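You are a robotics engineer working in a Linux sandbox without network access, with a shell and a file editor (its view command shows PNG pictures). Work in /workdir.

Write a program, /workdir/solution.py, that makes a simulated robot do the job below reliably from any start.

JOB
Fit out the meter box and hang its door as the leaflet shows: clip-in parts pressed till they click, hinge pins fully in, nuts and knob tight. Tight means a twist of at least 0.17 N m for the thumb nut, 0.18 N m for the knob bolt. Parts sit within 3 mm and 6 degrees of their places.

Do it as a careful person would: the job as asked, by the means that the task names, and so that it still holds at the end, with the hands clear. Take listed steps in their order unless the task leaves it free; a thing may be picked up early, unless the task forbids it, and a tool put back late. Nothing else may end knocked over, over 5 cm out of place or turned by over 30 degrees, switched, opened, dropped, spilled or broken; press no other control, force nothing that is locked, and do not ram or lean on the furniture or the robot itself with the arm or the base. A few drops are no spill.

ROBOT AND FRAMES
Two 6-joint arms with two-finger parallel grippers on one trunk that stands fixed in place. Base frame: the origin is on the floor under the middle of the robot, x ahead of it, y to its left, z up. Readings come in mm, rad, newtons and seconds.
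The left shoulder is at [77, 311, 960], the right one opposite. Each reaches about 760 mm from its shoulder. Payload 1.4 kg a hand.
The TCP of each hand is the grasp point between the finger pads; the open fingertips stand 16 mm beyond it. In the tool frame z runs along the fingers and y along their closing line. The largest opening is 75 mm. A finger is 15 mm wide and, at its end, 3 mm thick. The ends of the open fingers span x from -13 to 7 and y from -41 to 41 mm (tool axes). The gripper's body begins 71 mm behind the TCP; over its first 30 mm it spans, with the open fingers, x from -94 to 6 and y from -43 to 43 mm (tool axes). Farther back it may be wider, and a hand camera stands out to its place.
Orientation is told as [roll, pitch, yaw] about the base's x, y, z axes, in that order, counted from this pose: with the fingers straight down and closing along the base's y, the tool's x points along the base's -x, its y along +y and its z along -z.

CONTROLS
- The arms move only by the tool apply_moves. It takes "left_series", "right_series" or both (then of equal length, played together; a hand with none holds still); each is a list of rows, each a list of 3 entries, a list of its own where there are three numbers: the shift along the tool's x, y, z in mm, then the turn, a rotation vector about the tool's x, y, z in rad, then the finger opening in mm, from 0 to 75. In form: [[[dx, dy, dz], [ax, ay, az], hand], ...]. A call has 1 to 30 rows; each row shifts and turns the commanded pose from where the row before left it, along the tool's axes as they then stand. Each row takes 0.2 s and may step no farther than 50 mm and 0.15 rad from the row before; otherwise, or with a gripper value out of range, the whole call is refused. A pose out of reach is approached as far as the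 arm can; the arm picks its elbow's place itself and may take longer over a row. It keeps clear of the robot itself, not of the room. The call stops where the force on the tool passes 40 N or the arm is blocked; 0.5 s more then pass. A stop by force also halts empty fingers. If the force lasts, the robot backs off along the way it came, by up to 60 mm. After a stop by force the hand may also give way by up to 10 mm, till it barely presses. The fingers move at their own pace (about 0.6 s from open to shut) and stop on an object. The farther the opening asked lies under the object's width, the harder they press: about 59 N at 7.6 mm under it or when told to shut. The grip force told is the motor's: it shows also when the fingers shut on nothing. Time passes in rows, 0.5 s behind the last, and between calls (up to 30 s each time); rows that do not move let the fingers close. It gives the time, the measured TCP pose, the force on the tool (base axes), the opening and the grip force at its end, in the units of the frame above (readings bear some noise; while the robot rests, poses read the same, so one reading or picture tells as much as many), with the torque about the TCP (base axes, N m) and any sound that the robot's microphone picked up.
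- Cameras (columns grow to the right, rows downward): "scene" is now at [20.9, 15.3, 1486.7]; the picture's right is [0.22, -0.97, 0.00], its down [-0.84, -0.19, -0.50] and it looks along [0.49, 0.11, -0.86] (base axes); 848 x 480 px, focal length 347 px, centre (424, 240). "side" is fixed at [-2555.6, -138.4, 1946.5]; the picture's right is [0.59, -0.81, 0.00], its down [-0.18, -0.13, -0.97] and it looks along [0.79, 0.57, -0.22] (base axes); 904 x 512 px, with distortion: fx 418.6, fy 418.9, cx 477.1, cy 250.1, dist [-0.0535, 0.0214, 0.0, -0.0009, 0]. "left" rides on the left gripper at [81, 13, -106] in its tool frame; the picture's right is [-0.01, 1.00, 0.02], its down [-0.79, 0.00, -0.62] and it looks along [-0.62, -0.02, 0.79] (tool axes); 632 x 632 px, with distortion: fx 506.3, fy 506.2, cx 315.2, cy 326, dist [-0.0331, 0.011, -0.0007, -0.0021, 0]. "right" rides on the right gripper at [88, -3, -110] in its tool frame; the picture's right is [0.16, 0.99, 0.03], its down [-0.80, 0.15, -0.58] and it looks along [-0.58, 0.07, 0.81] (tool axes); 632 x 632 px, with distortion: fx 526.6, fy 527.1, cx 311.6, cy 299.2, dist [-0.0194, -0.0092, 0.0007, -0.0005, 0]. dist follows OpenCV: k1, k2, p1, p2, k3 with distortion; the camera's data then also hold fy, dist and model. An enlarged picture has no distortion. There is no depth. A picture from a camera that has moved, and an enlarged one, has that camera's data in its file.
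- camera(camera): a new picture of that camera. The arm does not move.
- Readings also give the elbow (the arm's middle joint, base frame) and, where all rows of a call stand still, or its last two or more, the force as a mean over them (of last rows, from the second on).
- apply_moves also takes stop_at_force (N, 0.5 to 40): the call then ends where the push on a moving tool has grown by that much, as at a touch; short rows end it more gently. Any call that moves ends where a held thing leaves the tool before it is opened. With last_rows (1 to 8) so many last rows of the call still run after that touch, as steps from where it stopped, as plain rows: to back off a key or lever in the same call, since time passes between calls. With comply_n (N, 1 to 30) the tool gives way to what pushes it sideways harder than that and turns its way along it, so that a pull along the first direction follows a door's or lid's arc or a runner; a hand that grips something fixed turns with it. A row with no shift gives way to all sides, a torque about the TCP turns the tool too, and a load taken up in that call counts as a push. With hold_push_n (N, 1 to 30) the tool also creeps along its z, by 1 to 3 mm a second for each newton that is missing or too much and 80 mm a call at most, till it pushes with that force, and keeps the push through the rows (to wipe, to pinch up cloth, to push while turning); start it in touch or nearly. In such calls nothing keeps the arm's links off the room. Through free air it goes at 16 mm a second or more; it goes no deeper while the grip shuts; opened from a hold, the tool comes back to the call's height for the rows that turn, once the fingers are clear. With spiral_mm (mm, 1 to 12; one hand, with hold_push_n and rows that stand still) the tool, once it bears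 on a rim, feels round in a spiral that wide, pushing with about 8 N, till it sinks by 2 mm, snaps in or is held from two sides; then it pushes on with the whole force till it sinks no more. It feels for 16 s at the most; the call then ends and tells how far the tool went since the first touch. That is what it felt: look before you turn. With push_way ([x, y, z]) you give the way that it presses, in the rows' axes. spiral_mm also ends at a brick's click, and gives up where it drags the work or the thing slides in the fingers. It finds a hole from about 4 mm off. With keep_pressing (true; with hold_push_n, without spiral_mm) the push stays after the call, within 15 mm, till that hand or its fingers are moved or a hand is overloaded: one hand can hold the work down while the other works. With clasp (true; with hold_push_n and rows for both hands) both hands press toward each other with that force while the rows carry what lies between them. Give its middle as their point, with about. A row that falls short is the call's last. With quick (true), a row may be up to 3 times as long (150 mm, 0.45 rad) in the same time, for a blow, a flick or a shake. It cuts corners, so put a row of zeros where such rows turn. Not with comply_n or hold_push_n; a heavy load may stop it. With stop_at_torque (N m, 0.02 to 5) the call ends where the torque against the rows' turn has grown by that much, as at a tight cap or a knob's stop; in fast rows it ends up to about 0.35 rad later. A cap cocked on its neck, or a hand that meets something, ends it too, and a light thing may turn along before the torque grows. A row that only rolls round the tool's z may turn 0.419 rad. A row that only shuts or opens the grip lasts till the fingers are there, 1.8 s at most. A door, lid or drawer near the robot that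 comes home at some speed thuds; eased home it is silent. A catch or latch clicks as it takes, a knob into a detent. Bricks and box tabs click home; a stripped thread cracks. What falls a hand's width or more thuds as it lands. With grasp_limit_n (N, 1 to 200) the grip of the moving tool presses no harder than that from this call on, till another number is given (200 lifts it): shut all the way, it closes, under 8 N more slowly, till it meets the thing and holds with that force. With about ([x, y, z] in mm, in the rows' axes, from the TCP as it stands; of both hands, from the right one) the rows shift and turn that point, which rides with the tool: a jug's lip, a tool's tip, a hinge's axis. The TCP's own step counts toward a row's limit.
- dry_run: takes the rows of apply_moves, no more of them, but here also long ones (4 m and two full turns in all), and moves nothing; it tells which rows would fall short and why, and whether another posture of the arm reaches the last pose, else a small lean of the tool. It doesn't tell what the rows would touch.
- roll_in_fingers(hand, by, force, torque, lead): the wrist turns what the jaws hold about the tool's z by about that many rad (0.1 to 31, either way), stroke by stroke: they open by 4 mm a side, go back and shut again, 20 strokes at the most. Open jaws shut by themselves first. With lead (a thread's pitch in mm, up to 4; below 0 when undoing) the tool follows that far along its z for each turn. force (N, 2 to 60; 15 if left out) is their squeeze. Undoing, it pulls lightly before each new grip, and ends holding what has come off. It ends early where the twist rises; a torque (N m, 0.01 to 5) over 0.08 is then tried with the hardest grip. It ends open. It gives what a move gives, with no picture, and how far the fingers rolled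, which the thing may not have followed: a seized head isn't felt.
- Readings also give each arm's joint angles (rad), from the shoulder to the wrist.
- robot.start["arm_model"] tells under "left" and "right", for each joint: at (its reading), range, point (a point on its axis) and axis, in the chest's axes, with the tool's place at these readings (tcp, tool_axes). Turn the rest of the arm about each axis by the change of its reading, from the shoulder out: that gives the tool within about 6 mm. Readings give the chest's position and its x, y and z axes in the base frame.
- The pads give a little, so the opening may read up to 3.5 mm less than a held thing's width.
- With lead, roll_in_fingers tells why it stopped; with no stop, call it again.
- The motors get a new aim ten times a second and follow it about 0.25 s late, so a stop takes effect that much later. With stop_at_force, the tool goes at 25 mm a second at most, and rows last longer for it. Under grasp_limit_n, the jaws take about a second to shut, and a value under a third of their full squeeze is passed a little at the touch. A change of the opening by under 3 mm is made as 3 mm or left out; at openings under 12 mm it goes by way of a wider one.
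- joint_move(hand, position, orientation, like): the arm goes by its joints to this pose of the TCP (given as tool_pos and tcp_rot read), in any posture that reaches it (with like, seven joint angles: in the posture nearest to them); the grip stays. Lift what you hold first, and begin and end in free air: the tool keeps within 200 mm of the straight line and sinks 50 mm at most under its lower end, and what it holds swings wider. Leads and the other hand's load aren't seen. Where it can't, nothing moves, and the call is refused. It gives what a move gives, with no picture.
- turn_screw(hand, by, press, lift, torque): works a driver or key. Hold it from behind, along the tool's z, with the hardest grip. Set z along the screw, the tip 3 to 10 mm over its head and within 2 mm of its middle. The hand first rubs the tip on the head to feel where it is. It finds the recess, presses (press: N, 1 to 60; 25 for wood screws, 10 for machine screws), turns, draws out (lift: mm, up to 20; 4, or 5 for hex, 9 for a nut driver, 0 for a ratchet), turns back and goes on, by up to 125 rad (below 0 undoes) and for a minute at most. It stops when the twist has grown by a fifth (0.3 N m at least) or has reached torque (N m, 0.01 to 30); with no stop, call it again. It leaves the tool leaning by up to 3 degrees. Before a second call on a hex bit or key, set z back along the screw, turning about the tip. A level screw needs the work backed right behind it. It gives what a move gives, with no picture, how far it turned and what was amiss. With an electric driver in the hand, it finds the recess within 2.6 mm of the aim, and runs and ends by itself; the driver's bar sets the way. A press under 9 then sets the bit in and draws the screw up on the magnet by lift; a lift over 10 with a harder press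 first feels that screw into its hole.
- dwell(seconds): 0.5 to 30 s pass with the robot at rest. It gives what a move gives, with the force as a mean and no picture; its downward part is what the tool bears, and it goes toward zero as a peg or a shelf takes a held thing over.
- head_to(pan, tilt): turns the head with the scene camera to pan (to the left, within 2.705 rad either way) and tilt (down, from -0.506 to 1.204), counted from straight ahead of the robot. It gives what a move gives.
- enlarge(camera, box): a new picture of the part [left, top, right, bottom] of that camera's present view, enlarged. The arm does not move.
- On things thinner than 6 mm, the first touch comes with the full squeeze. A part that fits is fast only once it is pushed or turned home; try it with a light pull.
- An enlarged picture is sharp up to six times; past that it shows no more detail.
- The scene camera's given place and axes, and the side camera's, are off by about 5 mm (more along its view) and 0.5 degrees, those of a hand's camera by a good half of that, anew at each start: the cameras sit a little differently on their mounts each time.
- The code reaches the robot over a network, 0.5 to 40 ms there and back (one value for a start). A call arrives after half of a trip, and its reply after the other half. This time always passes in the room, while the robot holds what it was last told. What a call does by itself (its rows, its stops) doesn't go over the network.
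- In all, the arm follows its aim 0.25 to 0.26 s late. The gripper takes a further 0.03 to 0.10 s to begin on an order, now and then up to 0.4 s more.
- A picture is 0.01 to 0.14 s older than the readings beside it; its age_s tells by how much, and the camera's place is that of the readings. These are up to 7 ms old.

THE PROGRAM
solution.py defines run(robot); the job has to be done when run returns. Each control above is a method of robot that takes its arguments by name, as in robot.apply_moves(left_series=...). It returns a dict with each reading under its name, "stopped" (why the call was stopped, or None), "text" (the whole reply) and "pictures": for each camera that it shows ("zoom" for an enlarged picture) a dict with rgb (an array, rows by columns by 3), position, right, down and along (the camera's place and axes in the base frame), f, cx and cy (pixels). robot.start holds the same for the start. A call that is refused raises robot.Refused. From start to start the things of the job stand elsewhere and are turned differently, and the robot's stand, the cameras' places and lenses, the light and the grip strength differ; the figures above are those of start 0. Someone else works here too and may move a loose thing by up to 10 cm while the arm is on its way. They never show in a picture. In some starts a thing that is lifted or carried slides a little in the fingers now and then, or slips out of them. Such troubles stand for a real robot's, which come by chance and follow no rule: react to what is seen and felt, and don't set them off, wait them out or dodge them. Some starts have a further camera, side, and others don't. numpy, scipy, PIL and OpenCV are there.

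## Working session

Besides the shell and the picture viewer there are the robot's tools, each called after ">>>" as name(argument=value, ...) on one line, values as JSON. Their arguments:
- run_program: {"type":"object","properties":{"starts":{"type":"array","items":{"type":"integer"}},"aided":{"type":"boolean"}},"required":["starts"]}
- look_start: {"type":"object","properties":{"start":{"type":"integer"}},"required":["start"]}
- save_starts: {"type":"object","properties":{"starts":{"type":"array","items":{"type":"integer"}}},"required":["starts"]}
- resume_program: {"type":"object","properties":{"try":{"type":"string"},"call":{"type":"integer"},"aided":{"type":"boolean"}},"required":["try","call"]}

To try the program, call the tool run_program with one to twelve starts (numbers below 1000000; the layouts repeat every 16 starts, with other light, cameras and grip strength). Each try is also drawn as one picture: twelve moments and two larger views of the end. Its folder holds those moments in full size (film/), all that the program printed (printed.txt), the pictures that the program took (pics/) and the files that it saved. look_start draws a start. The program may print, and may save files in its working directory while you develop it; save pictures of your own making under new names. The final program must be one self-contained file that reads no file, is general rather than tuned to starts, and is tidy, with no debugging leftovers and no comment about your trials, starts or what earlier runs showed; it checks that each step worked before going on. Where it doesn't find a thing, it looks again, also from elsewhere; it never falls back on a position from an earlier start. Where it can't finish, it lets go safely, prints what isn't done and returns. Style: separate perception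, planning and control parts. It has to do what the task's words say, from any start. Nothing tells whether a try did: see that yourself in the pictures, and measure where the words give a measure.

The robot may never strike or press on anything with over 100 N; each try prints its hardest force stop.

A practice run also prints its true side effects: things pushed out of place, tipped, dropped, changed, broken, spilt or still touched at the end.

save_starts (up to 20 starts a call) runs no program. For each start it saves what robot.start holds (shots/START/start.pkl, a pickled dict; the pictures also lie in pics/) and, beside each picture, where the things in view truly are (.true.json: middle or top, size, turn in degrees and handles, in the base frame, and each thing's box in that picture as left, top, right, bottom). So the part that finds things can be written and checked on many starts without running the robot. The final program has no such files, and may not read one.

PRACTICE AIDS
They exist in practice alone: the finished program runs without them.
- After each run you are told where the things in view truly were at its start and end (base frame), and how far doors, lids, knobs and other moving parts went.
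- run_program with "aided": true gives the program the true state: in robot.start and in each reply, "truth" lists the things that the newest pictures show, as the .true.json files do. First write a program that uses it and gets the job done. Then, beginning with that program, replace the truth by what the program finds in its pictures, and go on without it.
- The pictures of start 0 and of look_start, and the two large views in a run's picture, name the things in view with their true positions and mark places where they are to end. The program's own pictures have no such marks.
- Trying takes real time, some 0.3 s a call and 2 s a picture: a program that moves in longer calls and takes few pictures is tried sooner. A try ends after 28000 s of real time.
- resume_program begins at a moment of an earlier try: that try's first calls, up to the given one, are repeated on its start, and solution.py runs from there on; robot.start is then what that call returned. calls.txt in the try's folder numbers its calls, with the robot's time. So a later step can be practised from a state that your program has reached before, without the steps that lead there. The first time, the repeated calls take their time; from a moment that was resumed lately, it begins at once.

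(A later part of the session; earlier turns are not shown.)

View /workdir/runs/001_start0/pics/001_zoom.png

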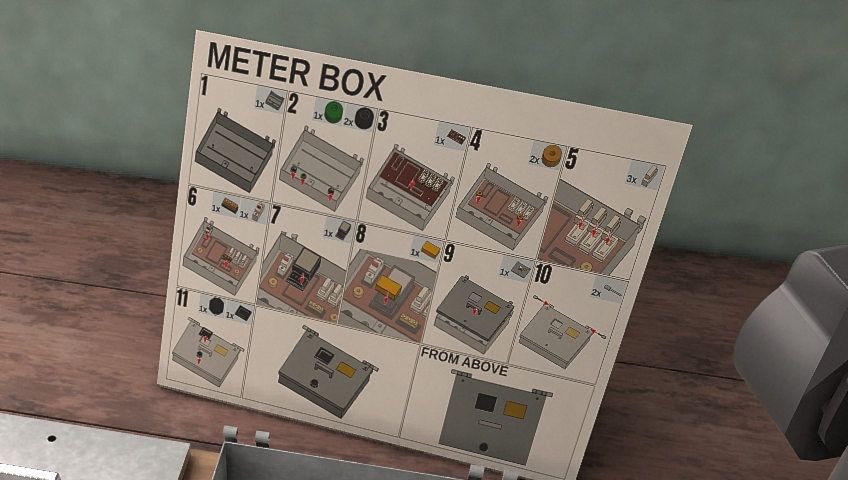

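View /workdir/runs/001_start0/pics/002_zoom.png

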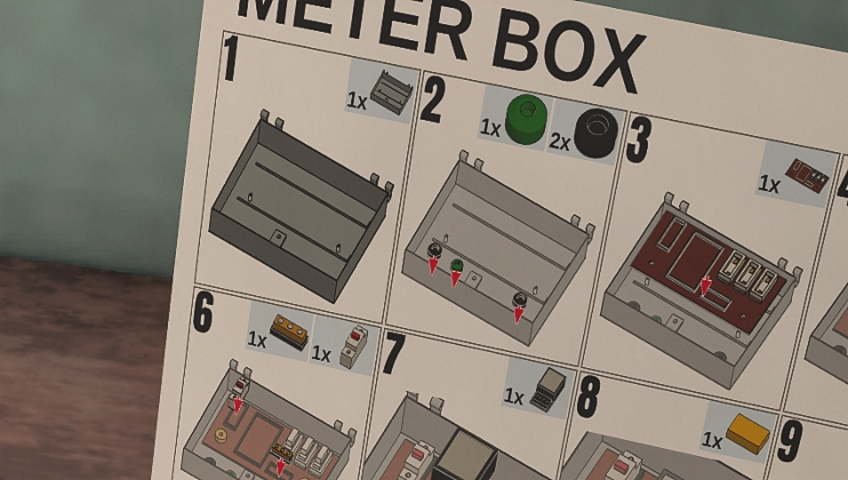

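View /workdir/runs/001_start0/pics/003_zoom.png

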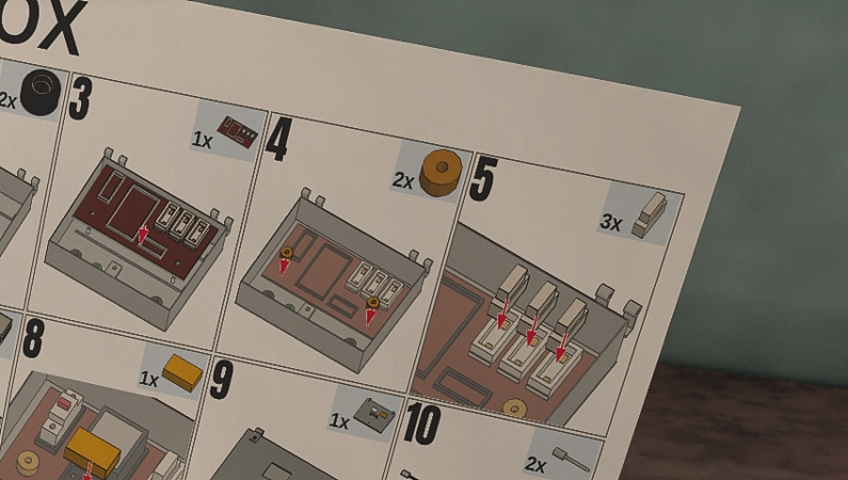

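View /workdir/runs/001_start0/pics/004_zoom.png

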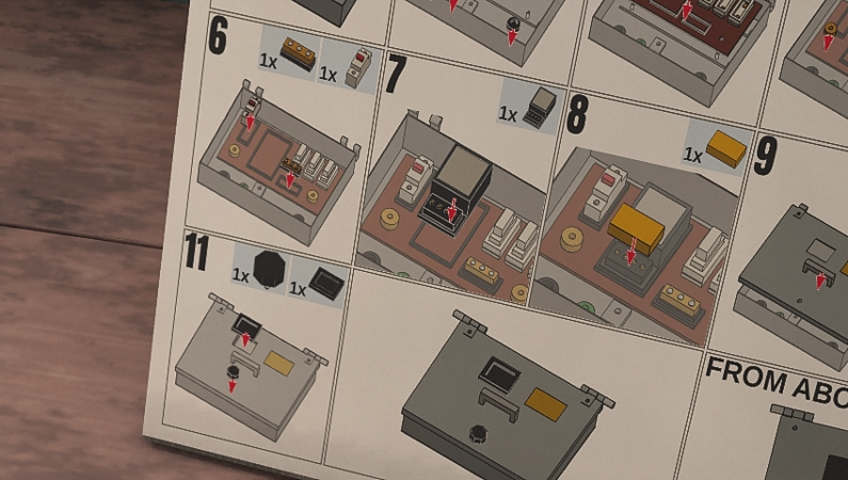

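View /workdir/runs/001_start0/pics/005_zoom.png

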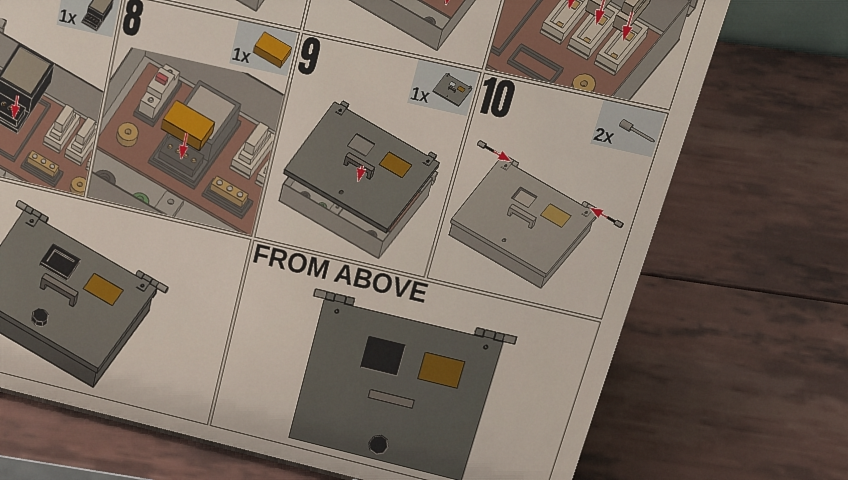

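View /workdir/runs/001_start0/pics/006_zoom.png

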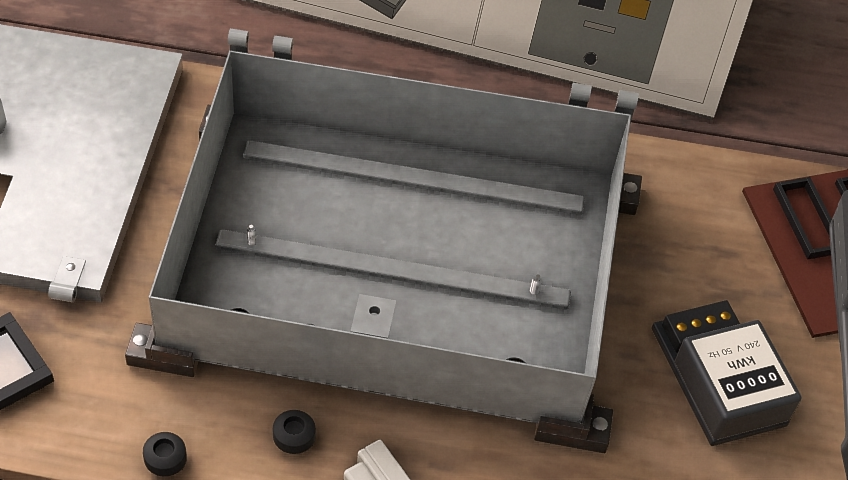

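View /workdir/runs/001_start0/pics/007_zoom.png

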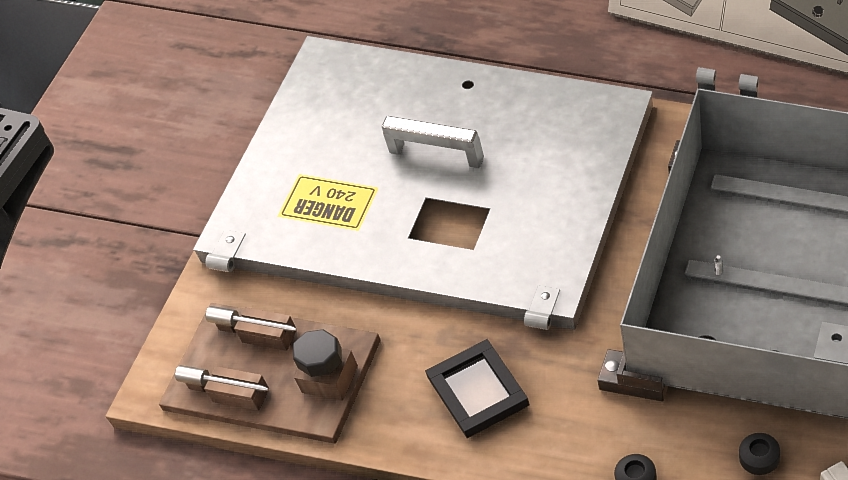

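View /workdir/runs/001_start0/pics/008_zoom.png

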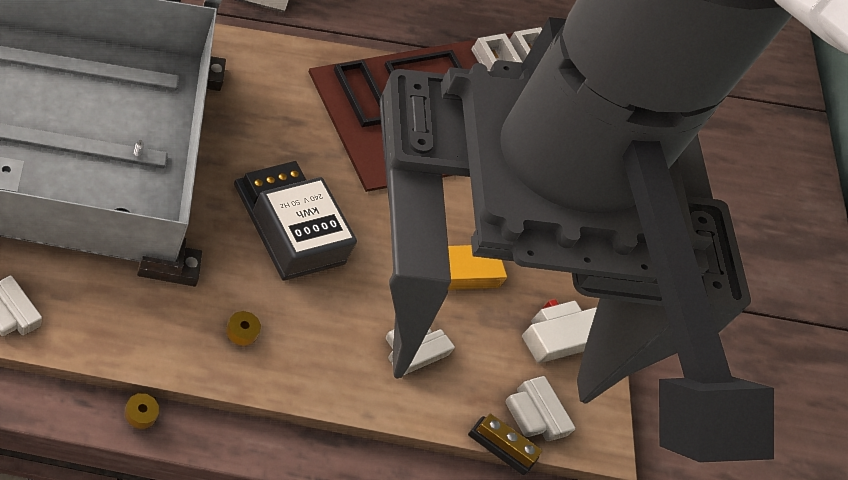

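View /workdir/runs/001_start0/film.png

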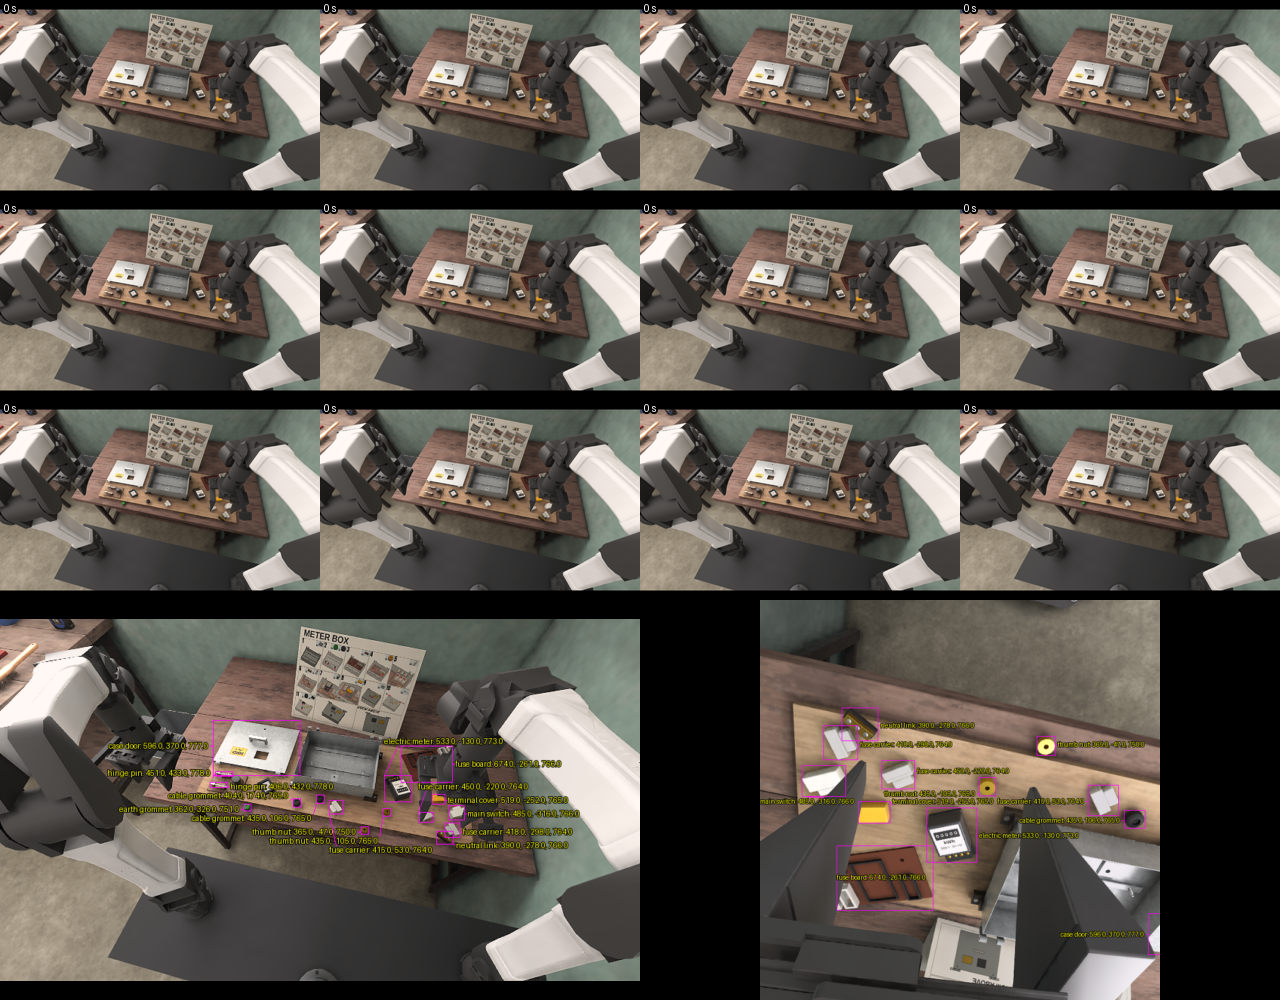

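```bash
cd /workdir && cat > /tmp/a.py <<'EOF'
import json,pickle,glob,numpy as np,cv2
rows={}
for s in range(16):
    things={}
    for f in sorted(glob.glob(f'shots/{s}/pics/*.true.json')):
        for t in json.load(open(f))['things']:
            things[(t['name'],tuple(t.get('centre',t.get('top',[]))))]=t
    for k,t in things.items():
        rows.setdefault(t['name'],[]).append((s,{a:b for a,b in t.items() if a not in('name','box')}))
for n,l in rows.items():
    print(n)
    for s,t in l: print('  ',s,*[[int(x) for x in v] if isinstance(v,list) else v for v in t.values()])
ims=[cv2.imread(f'shots/{s}/pics/000_scene.png') for s in range(16)]
for k in range(2):
    cv2.imwrite(f'/tmp/m{k}.png',np.vstack([np.hstack(ims[8*k+2*i:8*k+2*i+2]) for i in range(4)]))
EOF
python3 /tmp/a.py
```

```text
fuse board
   0 [674, -261, 766] [227, 116, 18] -65.0 0 [757, 775]
   1 [657, -399, 758] [225, 115, 18] 86.0 0 [749, 767]
   2 [636, -176, 764] [231, 118, 18] -89.0 0 [755, 773]
   3 [699, -147, 755] [226, 116, 18] 90.0 0 [746, 764]
   4 [739, -382, 770] [235, 121, 19] 104.0 0 [761, 779]
   5 [758, -153, 766] [237, 121, 19] -96.0 0 [757, 775]
   6 [781, -334, 770] [223, 114, 18] 148.0 0 [762, 779]
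   7 [627, -325, 758] [223, 115, 18] 88.0 0 [749, 767]
   8 [664, -251, 757] [236, 121, 19] -131.0 0 [748, 766]
   9 [637, -137, 756] [226, 116, 18] 82.0 0 [747, 765]
   10 [753, -193, 758] [222, 114, 18] 84.0 0 [750, 767]
   11 [682, -81, 769] [227, 116, 18] 86.0 0 [760, 778]
   12 [697, -96, 767] [223, 114, 18] 95.0 0 [758, 776]
   13 [732, -184, 763] [229, 118, 18] 81.0 0 [754, 772]
   14 [707, -405, 758] [238, 122, 19] -85.0 0 [749, 767]
   15 [704, -370, 768] [240, 123, 19] -54.0 0 [758, 777]
case door
   0 [596, 370, 777] [256, 210, 40] 91.0 0 [757, 797]
   1 [671, 209, 769] [255, 209, 39] 77.0 0 [749, 789]
   2 [568, 402, 775] [261, 214, 40] 91.0 0 [755, 795]
   3 [702, 416, 766] [256, 210, 40] 93.0 0 [746, 786]
   4 [664, 287, 781] [266, 218, 41] 91.0 0 [761, 802]
   5 [632, 409, 777] [268, 220, 41] -88.0 0 [757, 798]
   6 [680, 341, 781] [252, 207, 39] 82.0 0 [762, 801]
   7 [648, 264, 769] [252, 207, 39] 86.0 0 [749, 788]
   8 [623, 494, 768] [267, 219, 41] 91.0 0 [748, 789]
   9 [586, 420, 767] [255, 209, 39] 90.0 0 [747, 787]
   10 [671, 381, 769] [251, 206, 39] 95.0 0 [750, 788]
   11 [576, 460, 780] [257, 211, 40] 99.0 0 [760, 800]
   12 [620, 453, 778] [252, 207, 39] 99.0 0 [758, 797]
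   13 [674, 431, 774] [259, 213, 40] 87.0 0 [754, 794]
   14 [703, 290, 769] [269, 221, 42] -93.0 0 [749, 790]
   15 [648, 367, 779] [271, 223, 42] 88.0 0 [758, 800]
hinge pin
   0 [406, 432, 778] [10, 10, 58] 88.0 90 [773, 783]
   0 [451, 433, 778] [10, 10, 58] 88.0 90 [773, 783]
   1 [506, 290, 770] [10, 10, 57] 86.0 90 [765, 775]
   1 [551, 284, 770] [10, 10, 57] 12.0 90 [765, 776]
   2 [383, 464, 776] [11, 11, 59] 90.0 90 [770, 781]
   2 [429, 466, 776] [11, 11, 59] 90.0 90 [770, 781]
   3 [522, 494, 767] [10, 10, 57] 89.0 90 [762, 772]
   3 [567, 491, 767] [10, 10, 57] 89.0 90 [762, 772]
   4 [477, 349, 782] [11, 11, 60] 92.0 90 [777, 788]
   4 [524, 348, 782] [11, 11, 60] 92.0 90 [777, 788]
   5 [421, 473, 778] [11, 11, 60] 98.0 90 [773, 784]
   5 [468, 478, 778] [11, 11, 60] 98.0 90 [773, 784]
   6 [501, 402, 782] [10, 10, 57] 93.0 90 [777, 787]
   6 [546, 402, 782] [10, 10, 57] 93.0 90 [777, 787]
   7 [459, 351, 769] [10, 10, 57] 89.0 90 [764, 775]
   7 [504, 348, 769] [10, 10, 57] 89.0 90 [764, 775]
   8 [440, 507, 769] [11, 11, 60] 91.0 90 [764, 775]
   8 [487, 506, 769] [11, 11, 60] 91.0 90 [764, 775]
   9 [400, 498, 768] [10, 10, 57] 88.0 90 [762, 773]
   9 [445, 498, 768] [10, 10, 57] 88.0 90 [762, 773]
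   10 [485, 422, 770] [10, 10, 56] 92.0 90 [765, 775]
   10 [529, 426, 770] [10, 10, 56] 92.0 90 [765, 775]
   11 [382, 512, 781] [10, 10, 58] 99.0 90 [776, 786]
   11 [427, 517, 781] [10, 10, 58] 99.0 90 [776, 786]
   12 [422, 524, 779] [10, 10, 57] 92.0 90 [774, 784]
   12 [466, 528, 779] [10, 10, 57] 92.0 90 [774, 784]
   13 [495, 514, 775] [11, 11, 58] 86.0 90 [770, 781]
   13 [540, 513, 775] [11, 11, 58] 86.0 90 [770, 781]
   14 [518, 354, 770] [11, 11, 60] 85.0 90 [765, 776]
   14 [565, 352, 770] [11, 11, 60] 85.0 90 [765, 776]
   15 [448, 451, 780] [11, 11, 61] 92.0 90 [775, 786]
   15 [496, 451, 780] [11, 11, 61] 92.0 90 [775, 786]
cable grommet
   0 [404, 174, 765] [25, 24, 16] 21.0 0 [757, 773]
   0 [435, 106, 765] [25, 24, 16] -2.0 0 [757, 773]
   1 [402, -128, 743] [24, 24, 16] 7.0 0 [735, 751]
   1 [567, -241, 757] [24, 24, 16] -157.0 0 [749, 765]
   2 [352, 235, 750] [25, 24, 16] -92.0 43 [734, 766]
   2 [344, 182, 752] [25, 24, 16] -85.0 90 [735, 770]
   3 [527, 287, 754] [25, 24, 16] -99.0 0 [746, 762]
   3 [452, 200, 740] [25, 24, 16] 154.0 0 [732, 748]
   4 [432, 11, 756] [25, 25, 17] -21.0 44 [740, 773]
   4 [423, 179, 758] [25, 25, 17] -88.0 90 [743, 774]
   5 [456, -94, 765] [26, 25, 17] -158.0 0 [757, 773]
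   6 [451, 69, 755] [24, 24, 16] 175.0 0 [748, 763]
   6 [541, 214, 769] [24, 24, 16] 115.0 0 [762, 777]
   7 [372, -140, 743] [24, 24, 16] -104.0 0 [735, 751]
   7 [414, -117, 757] [24, 24, 16] -53.0 0 [749, 765]
   8 [413, -26, 756] [26, 25, 17] -76.0 0 [748, 764]
   8 [409, 57, 756] [26, 25, 17] -2.0 0 [748, 764]
   9 [394, 2, 755] [24, 24, 16] 103.0 0 [747, 763]
   9 [433, -20, 755] [24, 24, 16] 78.0 0 [747, 763]
   10 [458, 225, 744] [24, 23, 16] -25.0 0 [736, 751]
   10 [532, -148, 757] [24, 23, 16] -82.0 0 [750, 765]
   11 [353, 386, 758] [25, 24, 16] -83.0 90 [741, 775]
   11 [384, 70, 754] [25, 24, 16] -168.0 0 [746, 762]
   12 [492, -22, 766] [24, 24, 16] -163.0 0 [758, 774]
   12 [460, 180, 766] [24, 24, 16] -155.0 0 [758, 774]
   13 [518, 218, 762] [25, 24, 16] 129.0 0 [754, 770]
   13 [475, 286, 762] [25, 24, 16] 138.0 0 [754, 770]
   14 [511, 132, 757] [26, 25, 17] -96.0 0 [749, 765]
   14 [520, -40, 757] [26, 25, 17] -132.0 0 [749, 765]
   15 [460, 167, 767] [26, 25, 17] -64.0 0 [758, 775]
   15 [425, 136, 767] [26, 25, 17] 174.0 0 [758, 775]
earth grommet
   0 [362, 326, 751] [20, 20, 16] 11.0 0 [743, 759]
   1 [420, -52, 743] [20, 20, 16] 128.0 0 [735, 751]
   2 [354, 59, 748] [21, 20, 16] -165.0 0 [740, 756]
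   3 [438, -44, 740] [20, 20, 16] 29.0 0 [732, 748]
   4 [518, 141, 769] [21, 20, 17] 36.0 0 [761, 777]
   5 [444, -169, 751] [21, 21, 17] 135.0 46 [735, 767]
   6 [490, 220, 769] [20, 19, 16] -126.0 0 [762, 777]
   7 [472, 174, 757] [20, 19, 16] -38.0 0 [749, 765]
   8 [390, -112, 742] [21, 21, 17] 72.0 48 [726, 758]
   9 [356, 221, 741] [20, 20, 16] -97.0 0 [733, 749]
   10 [425, 312, 744] [20, 19, 16] -2.0 180 [736, 751]
   11 [417, 191, 768] [20, 20, 16] -127.0 0 [760, 776]
   12 [398, 202, 752] [20, 19, 16] -166.0 0 [744, 760]
   13 [468, 192, 762] [20, 20, 16] 81.0 0 [754, 770]
   14 [467, 150, 742] [21, 21, 17] -42.0 0 [734, 751]
   15 [435, 20, 767] [21, 21, 17] -141.0 0 [758, 775]
thumb nut
   0 [435, -105, 765] [22, 22, 15] -48.0 0 [757, 772]
   0 [365, -47, 750] [22, 22, 15] -156.0 0 [743, 758]
   1 [521, 109, 757] [22, 22, 15] -51.0 0 [749, 764]
   1 [372, -370, 743] [22, 22, 15] -119.0 0 [735, 750]
   2 [362, -36, 748] [22, 22, 15] 102.0 0 [740, 755]
   2 [391, -80, 762] [22, 22, 15] -62.0 0 [755, 770]
   3 [426, -179, 740] [22, 22, 15] 4.0 0 [732, 747]
   3 [496, 27, 754] [22, 22, 15] 89.0 0 [746, 761]
   4 [502, -41, 769] [23, 23, 16] -164.0 0 [761, 776]
   4 [474, 33, 769] [23, 23, 16] 72.0 0 [761, 776]
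   5 [432, 187, 765] [23, 23, 16] -39.0 0 [757, 772]
   5 [414, 96, 752] [23, 23, 16] -25.0 55 [735, 768]
   6 [464, -130, 757] [21, 21, 15] -89.0 90 [744, 771]
   7 [448, -71, 756] [21, 21, 15] -175.0 0 [749, 764]
   7 [396, 48, 742] [21, 21, 15] -10.0 0 [735, 750]
   8 [468, -49, 755] [23, 23, 16] -66.0 0 [748, 763]
   8 [431, 104, 755] [23, 23, 16] 123.0 0 [748, 763]
   9 [390, 227, 755] [22, 22, 15] 100.0 0 [747, 762]
   9 [339, -74, 741] [22, 22, 15] -61.0 180 [733, 748]
   10 [509, -3, 757] [21, 21, 15] -25.0 0 [750, 764]
   10 [458, 163, 746] [21, 21, 15] 93.0 90 [732, 759]
   11 [425, 258, 768] [22, 22, 15] -95.0 0 [760, 775]
   11 [401, -32, 754] [22, 22, 15] -51.0 0 [746, 761]
   12 [406, 55, 752] [21, 21, 15] 153.0 0 [744, 759]
   12 [406, 164, 752] [21, 21, 15] 78.0 0 [744, 759]
   13 [454, 22, 762] [22, 22, 15] 46.0 0 [754, 769]
   13 [438, -307, 747] [22, 22, 15] 148.0 0 [740, 755]
   14 [452, -164, 742] [23, 23, 16] 164.0 0 [734, 750]
   14 [452, -73, 742] [23, 23, 16] -145.0 0 [734, 750]
   15 [472, 16, 766] [23, 23, 16] 108.0 0 [758, 774]
   15 [396, -294, 751] [23, 23, 16] 127.0 0 [743, 759]
fuse carrier
   0 [415, 53, 764] [13, 40, 29] 134.0 90 [757, 770]
   0 [418, -298, 764] [13, 40, 29] 118.0 90 [757, 770]
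   0 [450, -220, 764] [13, 40, 29] 36.0 90 [757, 770]
   1 [416, -246, 756] [13, 39, 29] 112.0 90 [749, 763]
   1 [397, -404, 756] [13, 39, 29] -43.0 90 [749, 763]
   1 [473, -385, 756] [13, 39, 29] 53.0 90 [749, 763]
   2 [526, -334, 761] [13, 40, 30] 3.0 90 [755, 768]
   2 [420, -281, 761] [13, 40, 30] -63.0 90 [755, 768]
   2 [474, -251, 769] [13, 40, 30] 132.0 0 [755, 784]
   3 [482, 161, 753] [13, 40, 29] -74.0 90 [746, 759]
   3 [454, -253, 753] [13, 40, 29] 74.0 90 [746, 759]
   3 [484, -189, 753] [13, 40, 29] -87.0 90 [746, 759]
   4 [429, -430, 763] [14, 41, 30] 179.0 90 [746, 780]
   4 [461, -369, 776] [14, 41, 30] -90.0 0 [761, 791]
   4 [626, -404, 768] [14, 41, 30] 65.0 90 [761, 774]
   5 [494, -2, 764] [14, 41, 31] -177.0 90 [757, 771]
   5 [517, -142, 772] [14, 41, 31] -16.0 0 [757, 787]
   5 [567, -296, 772] [14, 41, 31] 25.0 0 [757, 787]
   6 [498, -391, 763] [13, 39, 29] -90.0 90 [748, 779]
   6 [480, -317, 768] [13, 39, 29] 172.0 90 [762, 775]
   6 [487, -240, 768] [13, 39, 29] 71.0 90 [762, 775]
   7 [434, -454, 747] [13, 39, 29] -42.0 61 [734, 760]
   7 [401, -272, 755] [13, 39, 29] 14.0 90 [749, 762]
   7 [486, -315, 755] [13, 39, 29] 168.0 90 [749, 762]
   8 [444, -311, 754] [14, 41, 31] -129.0 90 [748, 761]
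   8 [465, -116, 763] [14, 41, 31] -70.0 0 [748, 778]
   8 [432, -164, 763] [14, 41, 31] 79.0 0 [748, 778]
   9 [417, 80, 754] [13, 39, 29] -108.0 90 [747, 760]
   9 [404, -238, 754] [13, 39, 29] -23.0 90 [747, 760]
   9 [386, -124, 754] [13, 39, 29] 72.0 90 [747, 760]
   10 [510, -352, 752] [13, 39, 29] -161.0 79 [735, 768]
   10 [528, -194, 756] [13, 39, 29] 13.0 90 [750, 763]
   10 [562, -223, 764] [13, 39, 29] 105.0 0 [750, 778]
   11 [479, -76, 775] [13, 40, 29] -7.0 0 [760, 789]
   11 [431, -128, 767] [13, 40, 29] 118.0 90 [760, 773]
   12 [521, -286, 751] [13, 39, 29] 7.0 90 [744, 757]
   12 [536, -134, 765] [13, 39, 29] 123.0 90 [758, 771]
   12 [459, -123, 765] [13, 39, 29] -60.0 90 [758, 771]
   13 [477, -284, 761] [13, 40, 30] -146.0 90 [754, 768]
   13 [497, -120, 761] [13, 40, 30] 174.0 90 [754, 768]
   13 [449, -165, 761] [13, 40, 30] -84.0 90 [754, 768]
   14 [603, -453, 755] [14, 42, 31] 21.0 90 [749, 762]
   14 [496, -394, 755] [14, 42, 31] -70.0 90 [749, 762]
   14 [509, -309, 755] [14, 42, 31] 9.0 90 [749, 762]
   15 [453, -33, 765] [14, 42, 31] 34.0 90 [758, 772]
   15 [430, -180, 765] [14, 42, 31] -139.0 90 [758, 772]
   15 [488, -222, 765] [14, 42, 31] 93.0 90 [758, 772]
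neutral link
   0 [390, -278, 766] [42, 15, 18] 59.0 0 [757, 775]
   1 [435, -420, 758] [41, 15, 18] 77.0 0 [749, 767]
   2 [430, -218, 764] [42, 15, 18] 0.0 0 [755, 773]
   3 [508, -124, 755] [41, 15, 18] 18.0 0 [746, 764]
   4 [494, -308, 770] [43, 16, 19] 90.0 0 [761, 779]
   5 [517, -222, 766] [43, 16, 19] -142.0 0 [757, 775]
   6 [535, -356, 770] [41, 15, 18] -80.0 0 [762, 779]
   7 [439, -335, 758] [41, 15, 18] 159.0 0 [749, 767]
   8 [405, -229, 757] [43, 16, 19] -48.0 0 [748, 766]
   9 [524, -256, 756] [41, 15, 18] 169.0 0 [747, 765]
   10 [583, -283, 758] [41, 15, 18] -83.0 0 [750, 767]
   11 [453, -201, 769] [42, 15, 18] -95.0 0 [760, 778]
   12 [494, -180, 767] [41, 15, 18] -135.0 0 [758, 776]
   13 [469, -234, 763] [42, 15, 18] -93.0 0 [754, 772]
   14 [463, -301, 758] [44, 16, 19] 103.0 0 [749, 767]
   15 [440, -266, 768] [44, 16, 19] 29.0 0 [758, 777]
main switch
   0 [485, -316, 766] [17, 51, 37] -151.0 90 [757, 774]
   1 [518, -460, 768] [17, 51, 37] 56.0 0 [749, 786]
   2 [484, -302, 763] [17, 52, 37] 38.0 90 [755, 772]
   3 [587, -238, 765] [17, 51, 37] -84.0 0 [746, 783]
   4 [494, -431, 770] [18, 53, 38] 144.0 90 [761, 778]
   5 [624, -275, 776] [18, 53, 38] 2.0 0 [757, 795]
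   6 [624, -339, 770] [17, 50, 36] 2.0 90 [762, 778]
   7 [460, -393, 757] [17, 50, 36] 4.0 90 [749, 766]
   8 [515, -260, 756] [18, 53, 38] 110.0 90 [748, 765]
   9 [477, -112, 756] [17, 51, 37] -122.0 90 [747, 764]
   10 [648, -306, 768] [17, 50, 36] -23.0 0 [750, 786]
   11 [570, -221, 769] [17, 51, 37] -150.0 90 [760, 777]
   12 [615, -148, 767] [17, 50, 36] -173.0 90 [758, 775]
   13 [545, -145, 763] [17, 52, 37] 54.0 90 [754, 771]
   14 [574, -422, 757] [18, 54, 39] 93.0 90 [749, 766]
   15 [524, -312, 767] [18, 54, 39] 17.0 90 [758, 776]
electric meter
   0 [533, -130, 773] [49, 87, 32] 119.0 0 [757, 789]
   1 [525, -312, 765] [49, 86, 32] -149.0 0 [749, 781]
   2 [513, -98, 771] [50, 88, 33] 176.0 0 [755, 787]
   3 [572, -51, 762] [49, 87, 32] -81.0 0 [746, 778]
   4 [575, -267, 777] [51, 90, 33] 16.0 0 [761, 794]
   5 [607, -92, 773] [51, 91, 34] 61.0 0 [757, 790]
   6 [516, -181, 777] [48, 85, 32] -101.0 0 [762, 793]
   7 [504, -218, 765] [48, 86, 32] -168.0 0 [749, 781]
   8 [536, -113, 764] [51, 91, 33] 20.0 0 [748, 781]
   9 [376, 166, 763] [49, 86, 32] -83.0 0 [747, 779]
   10 [620, -151, 765] [48, 85, 31] -159.0 0 [750, 781]
   11 [552, -38, 776] [49, 87, 32] 5.0 0 [760, 792]
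   12 [579, -57, 774] [48, 86, 32] 25.0 0 [758, 790]
   13 [519, -48, 770] [50, 88, 33] 72.0 0 [754, 787]
   14 [572, -208, 765] [52, 91, 34] 82.0 0 [749, 782]
   15 [563, -167, 775] [52, 92, 34] -4.0 0 [758, 792]
terminal cover
   0 [519, -252, 765] [46, 27, 15] -75.0 0 [757, 772]
   1 [547, -399, 757] [46, 27, 15] 106.0 0 [749, 764]
   3 [462, -139, 754] [46, 27, 15] 159.0 0 [746, 761]
   4 [598, -352, 769] [48, 28, 16] -139.0 0 [761, 776]
   5 [582, -203, 765] [48, 28, 16] 57.0 0 [757, 772]
   6 [549, -289, 769] [45, 27, 15] 39.0 0 [762, 776]
   7 [369, -403, 752] [45, 27, 15] -2.0 25 [735, 768]
   8 [532, -194, 755] [48, 28, 16] -156.0 0 [748, 763]
   9 [467, -192, 755] [46, 27, 15] 96.0 0 [747, 762]
   10 [626, -275, 757] [45, 26, 15] -102.0 0 [750, 764]
   11 [555, -140, 768] [46, 27, 15] 139.0 0 [760, 775]
   12 [475, -229, 766] [45, 27, 15] 139.0 0 [758, 773]
   13 [550, -221, 762] [46, 27, 15] -84.0 0 [754, 769]
   14 [603, -330, 756] [48, 28, 16] 117.0 0 [749, 764]
   15 [550, -243, 766] [49, 29, 16] -14.0 0 [758, 774]
sight window
   2 [367, 291, 761] [54, 44, 12] 83.0 0 [755, 767]
   5 [427, 565, 758] [55, 45, 13] 150.0 22 [739, 777]
   6 [497, 159, 768] [52, 43, 12] -174.0 0 [762, 774]
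   11 [437, 66, 766] [53, 44, 12] 113.0 0 [760, 772]
```

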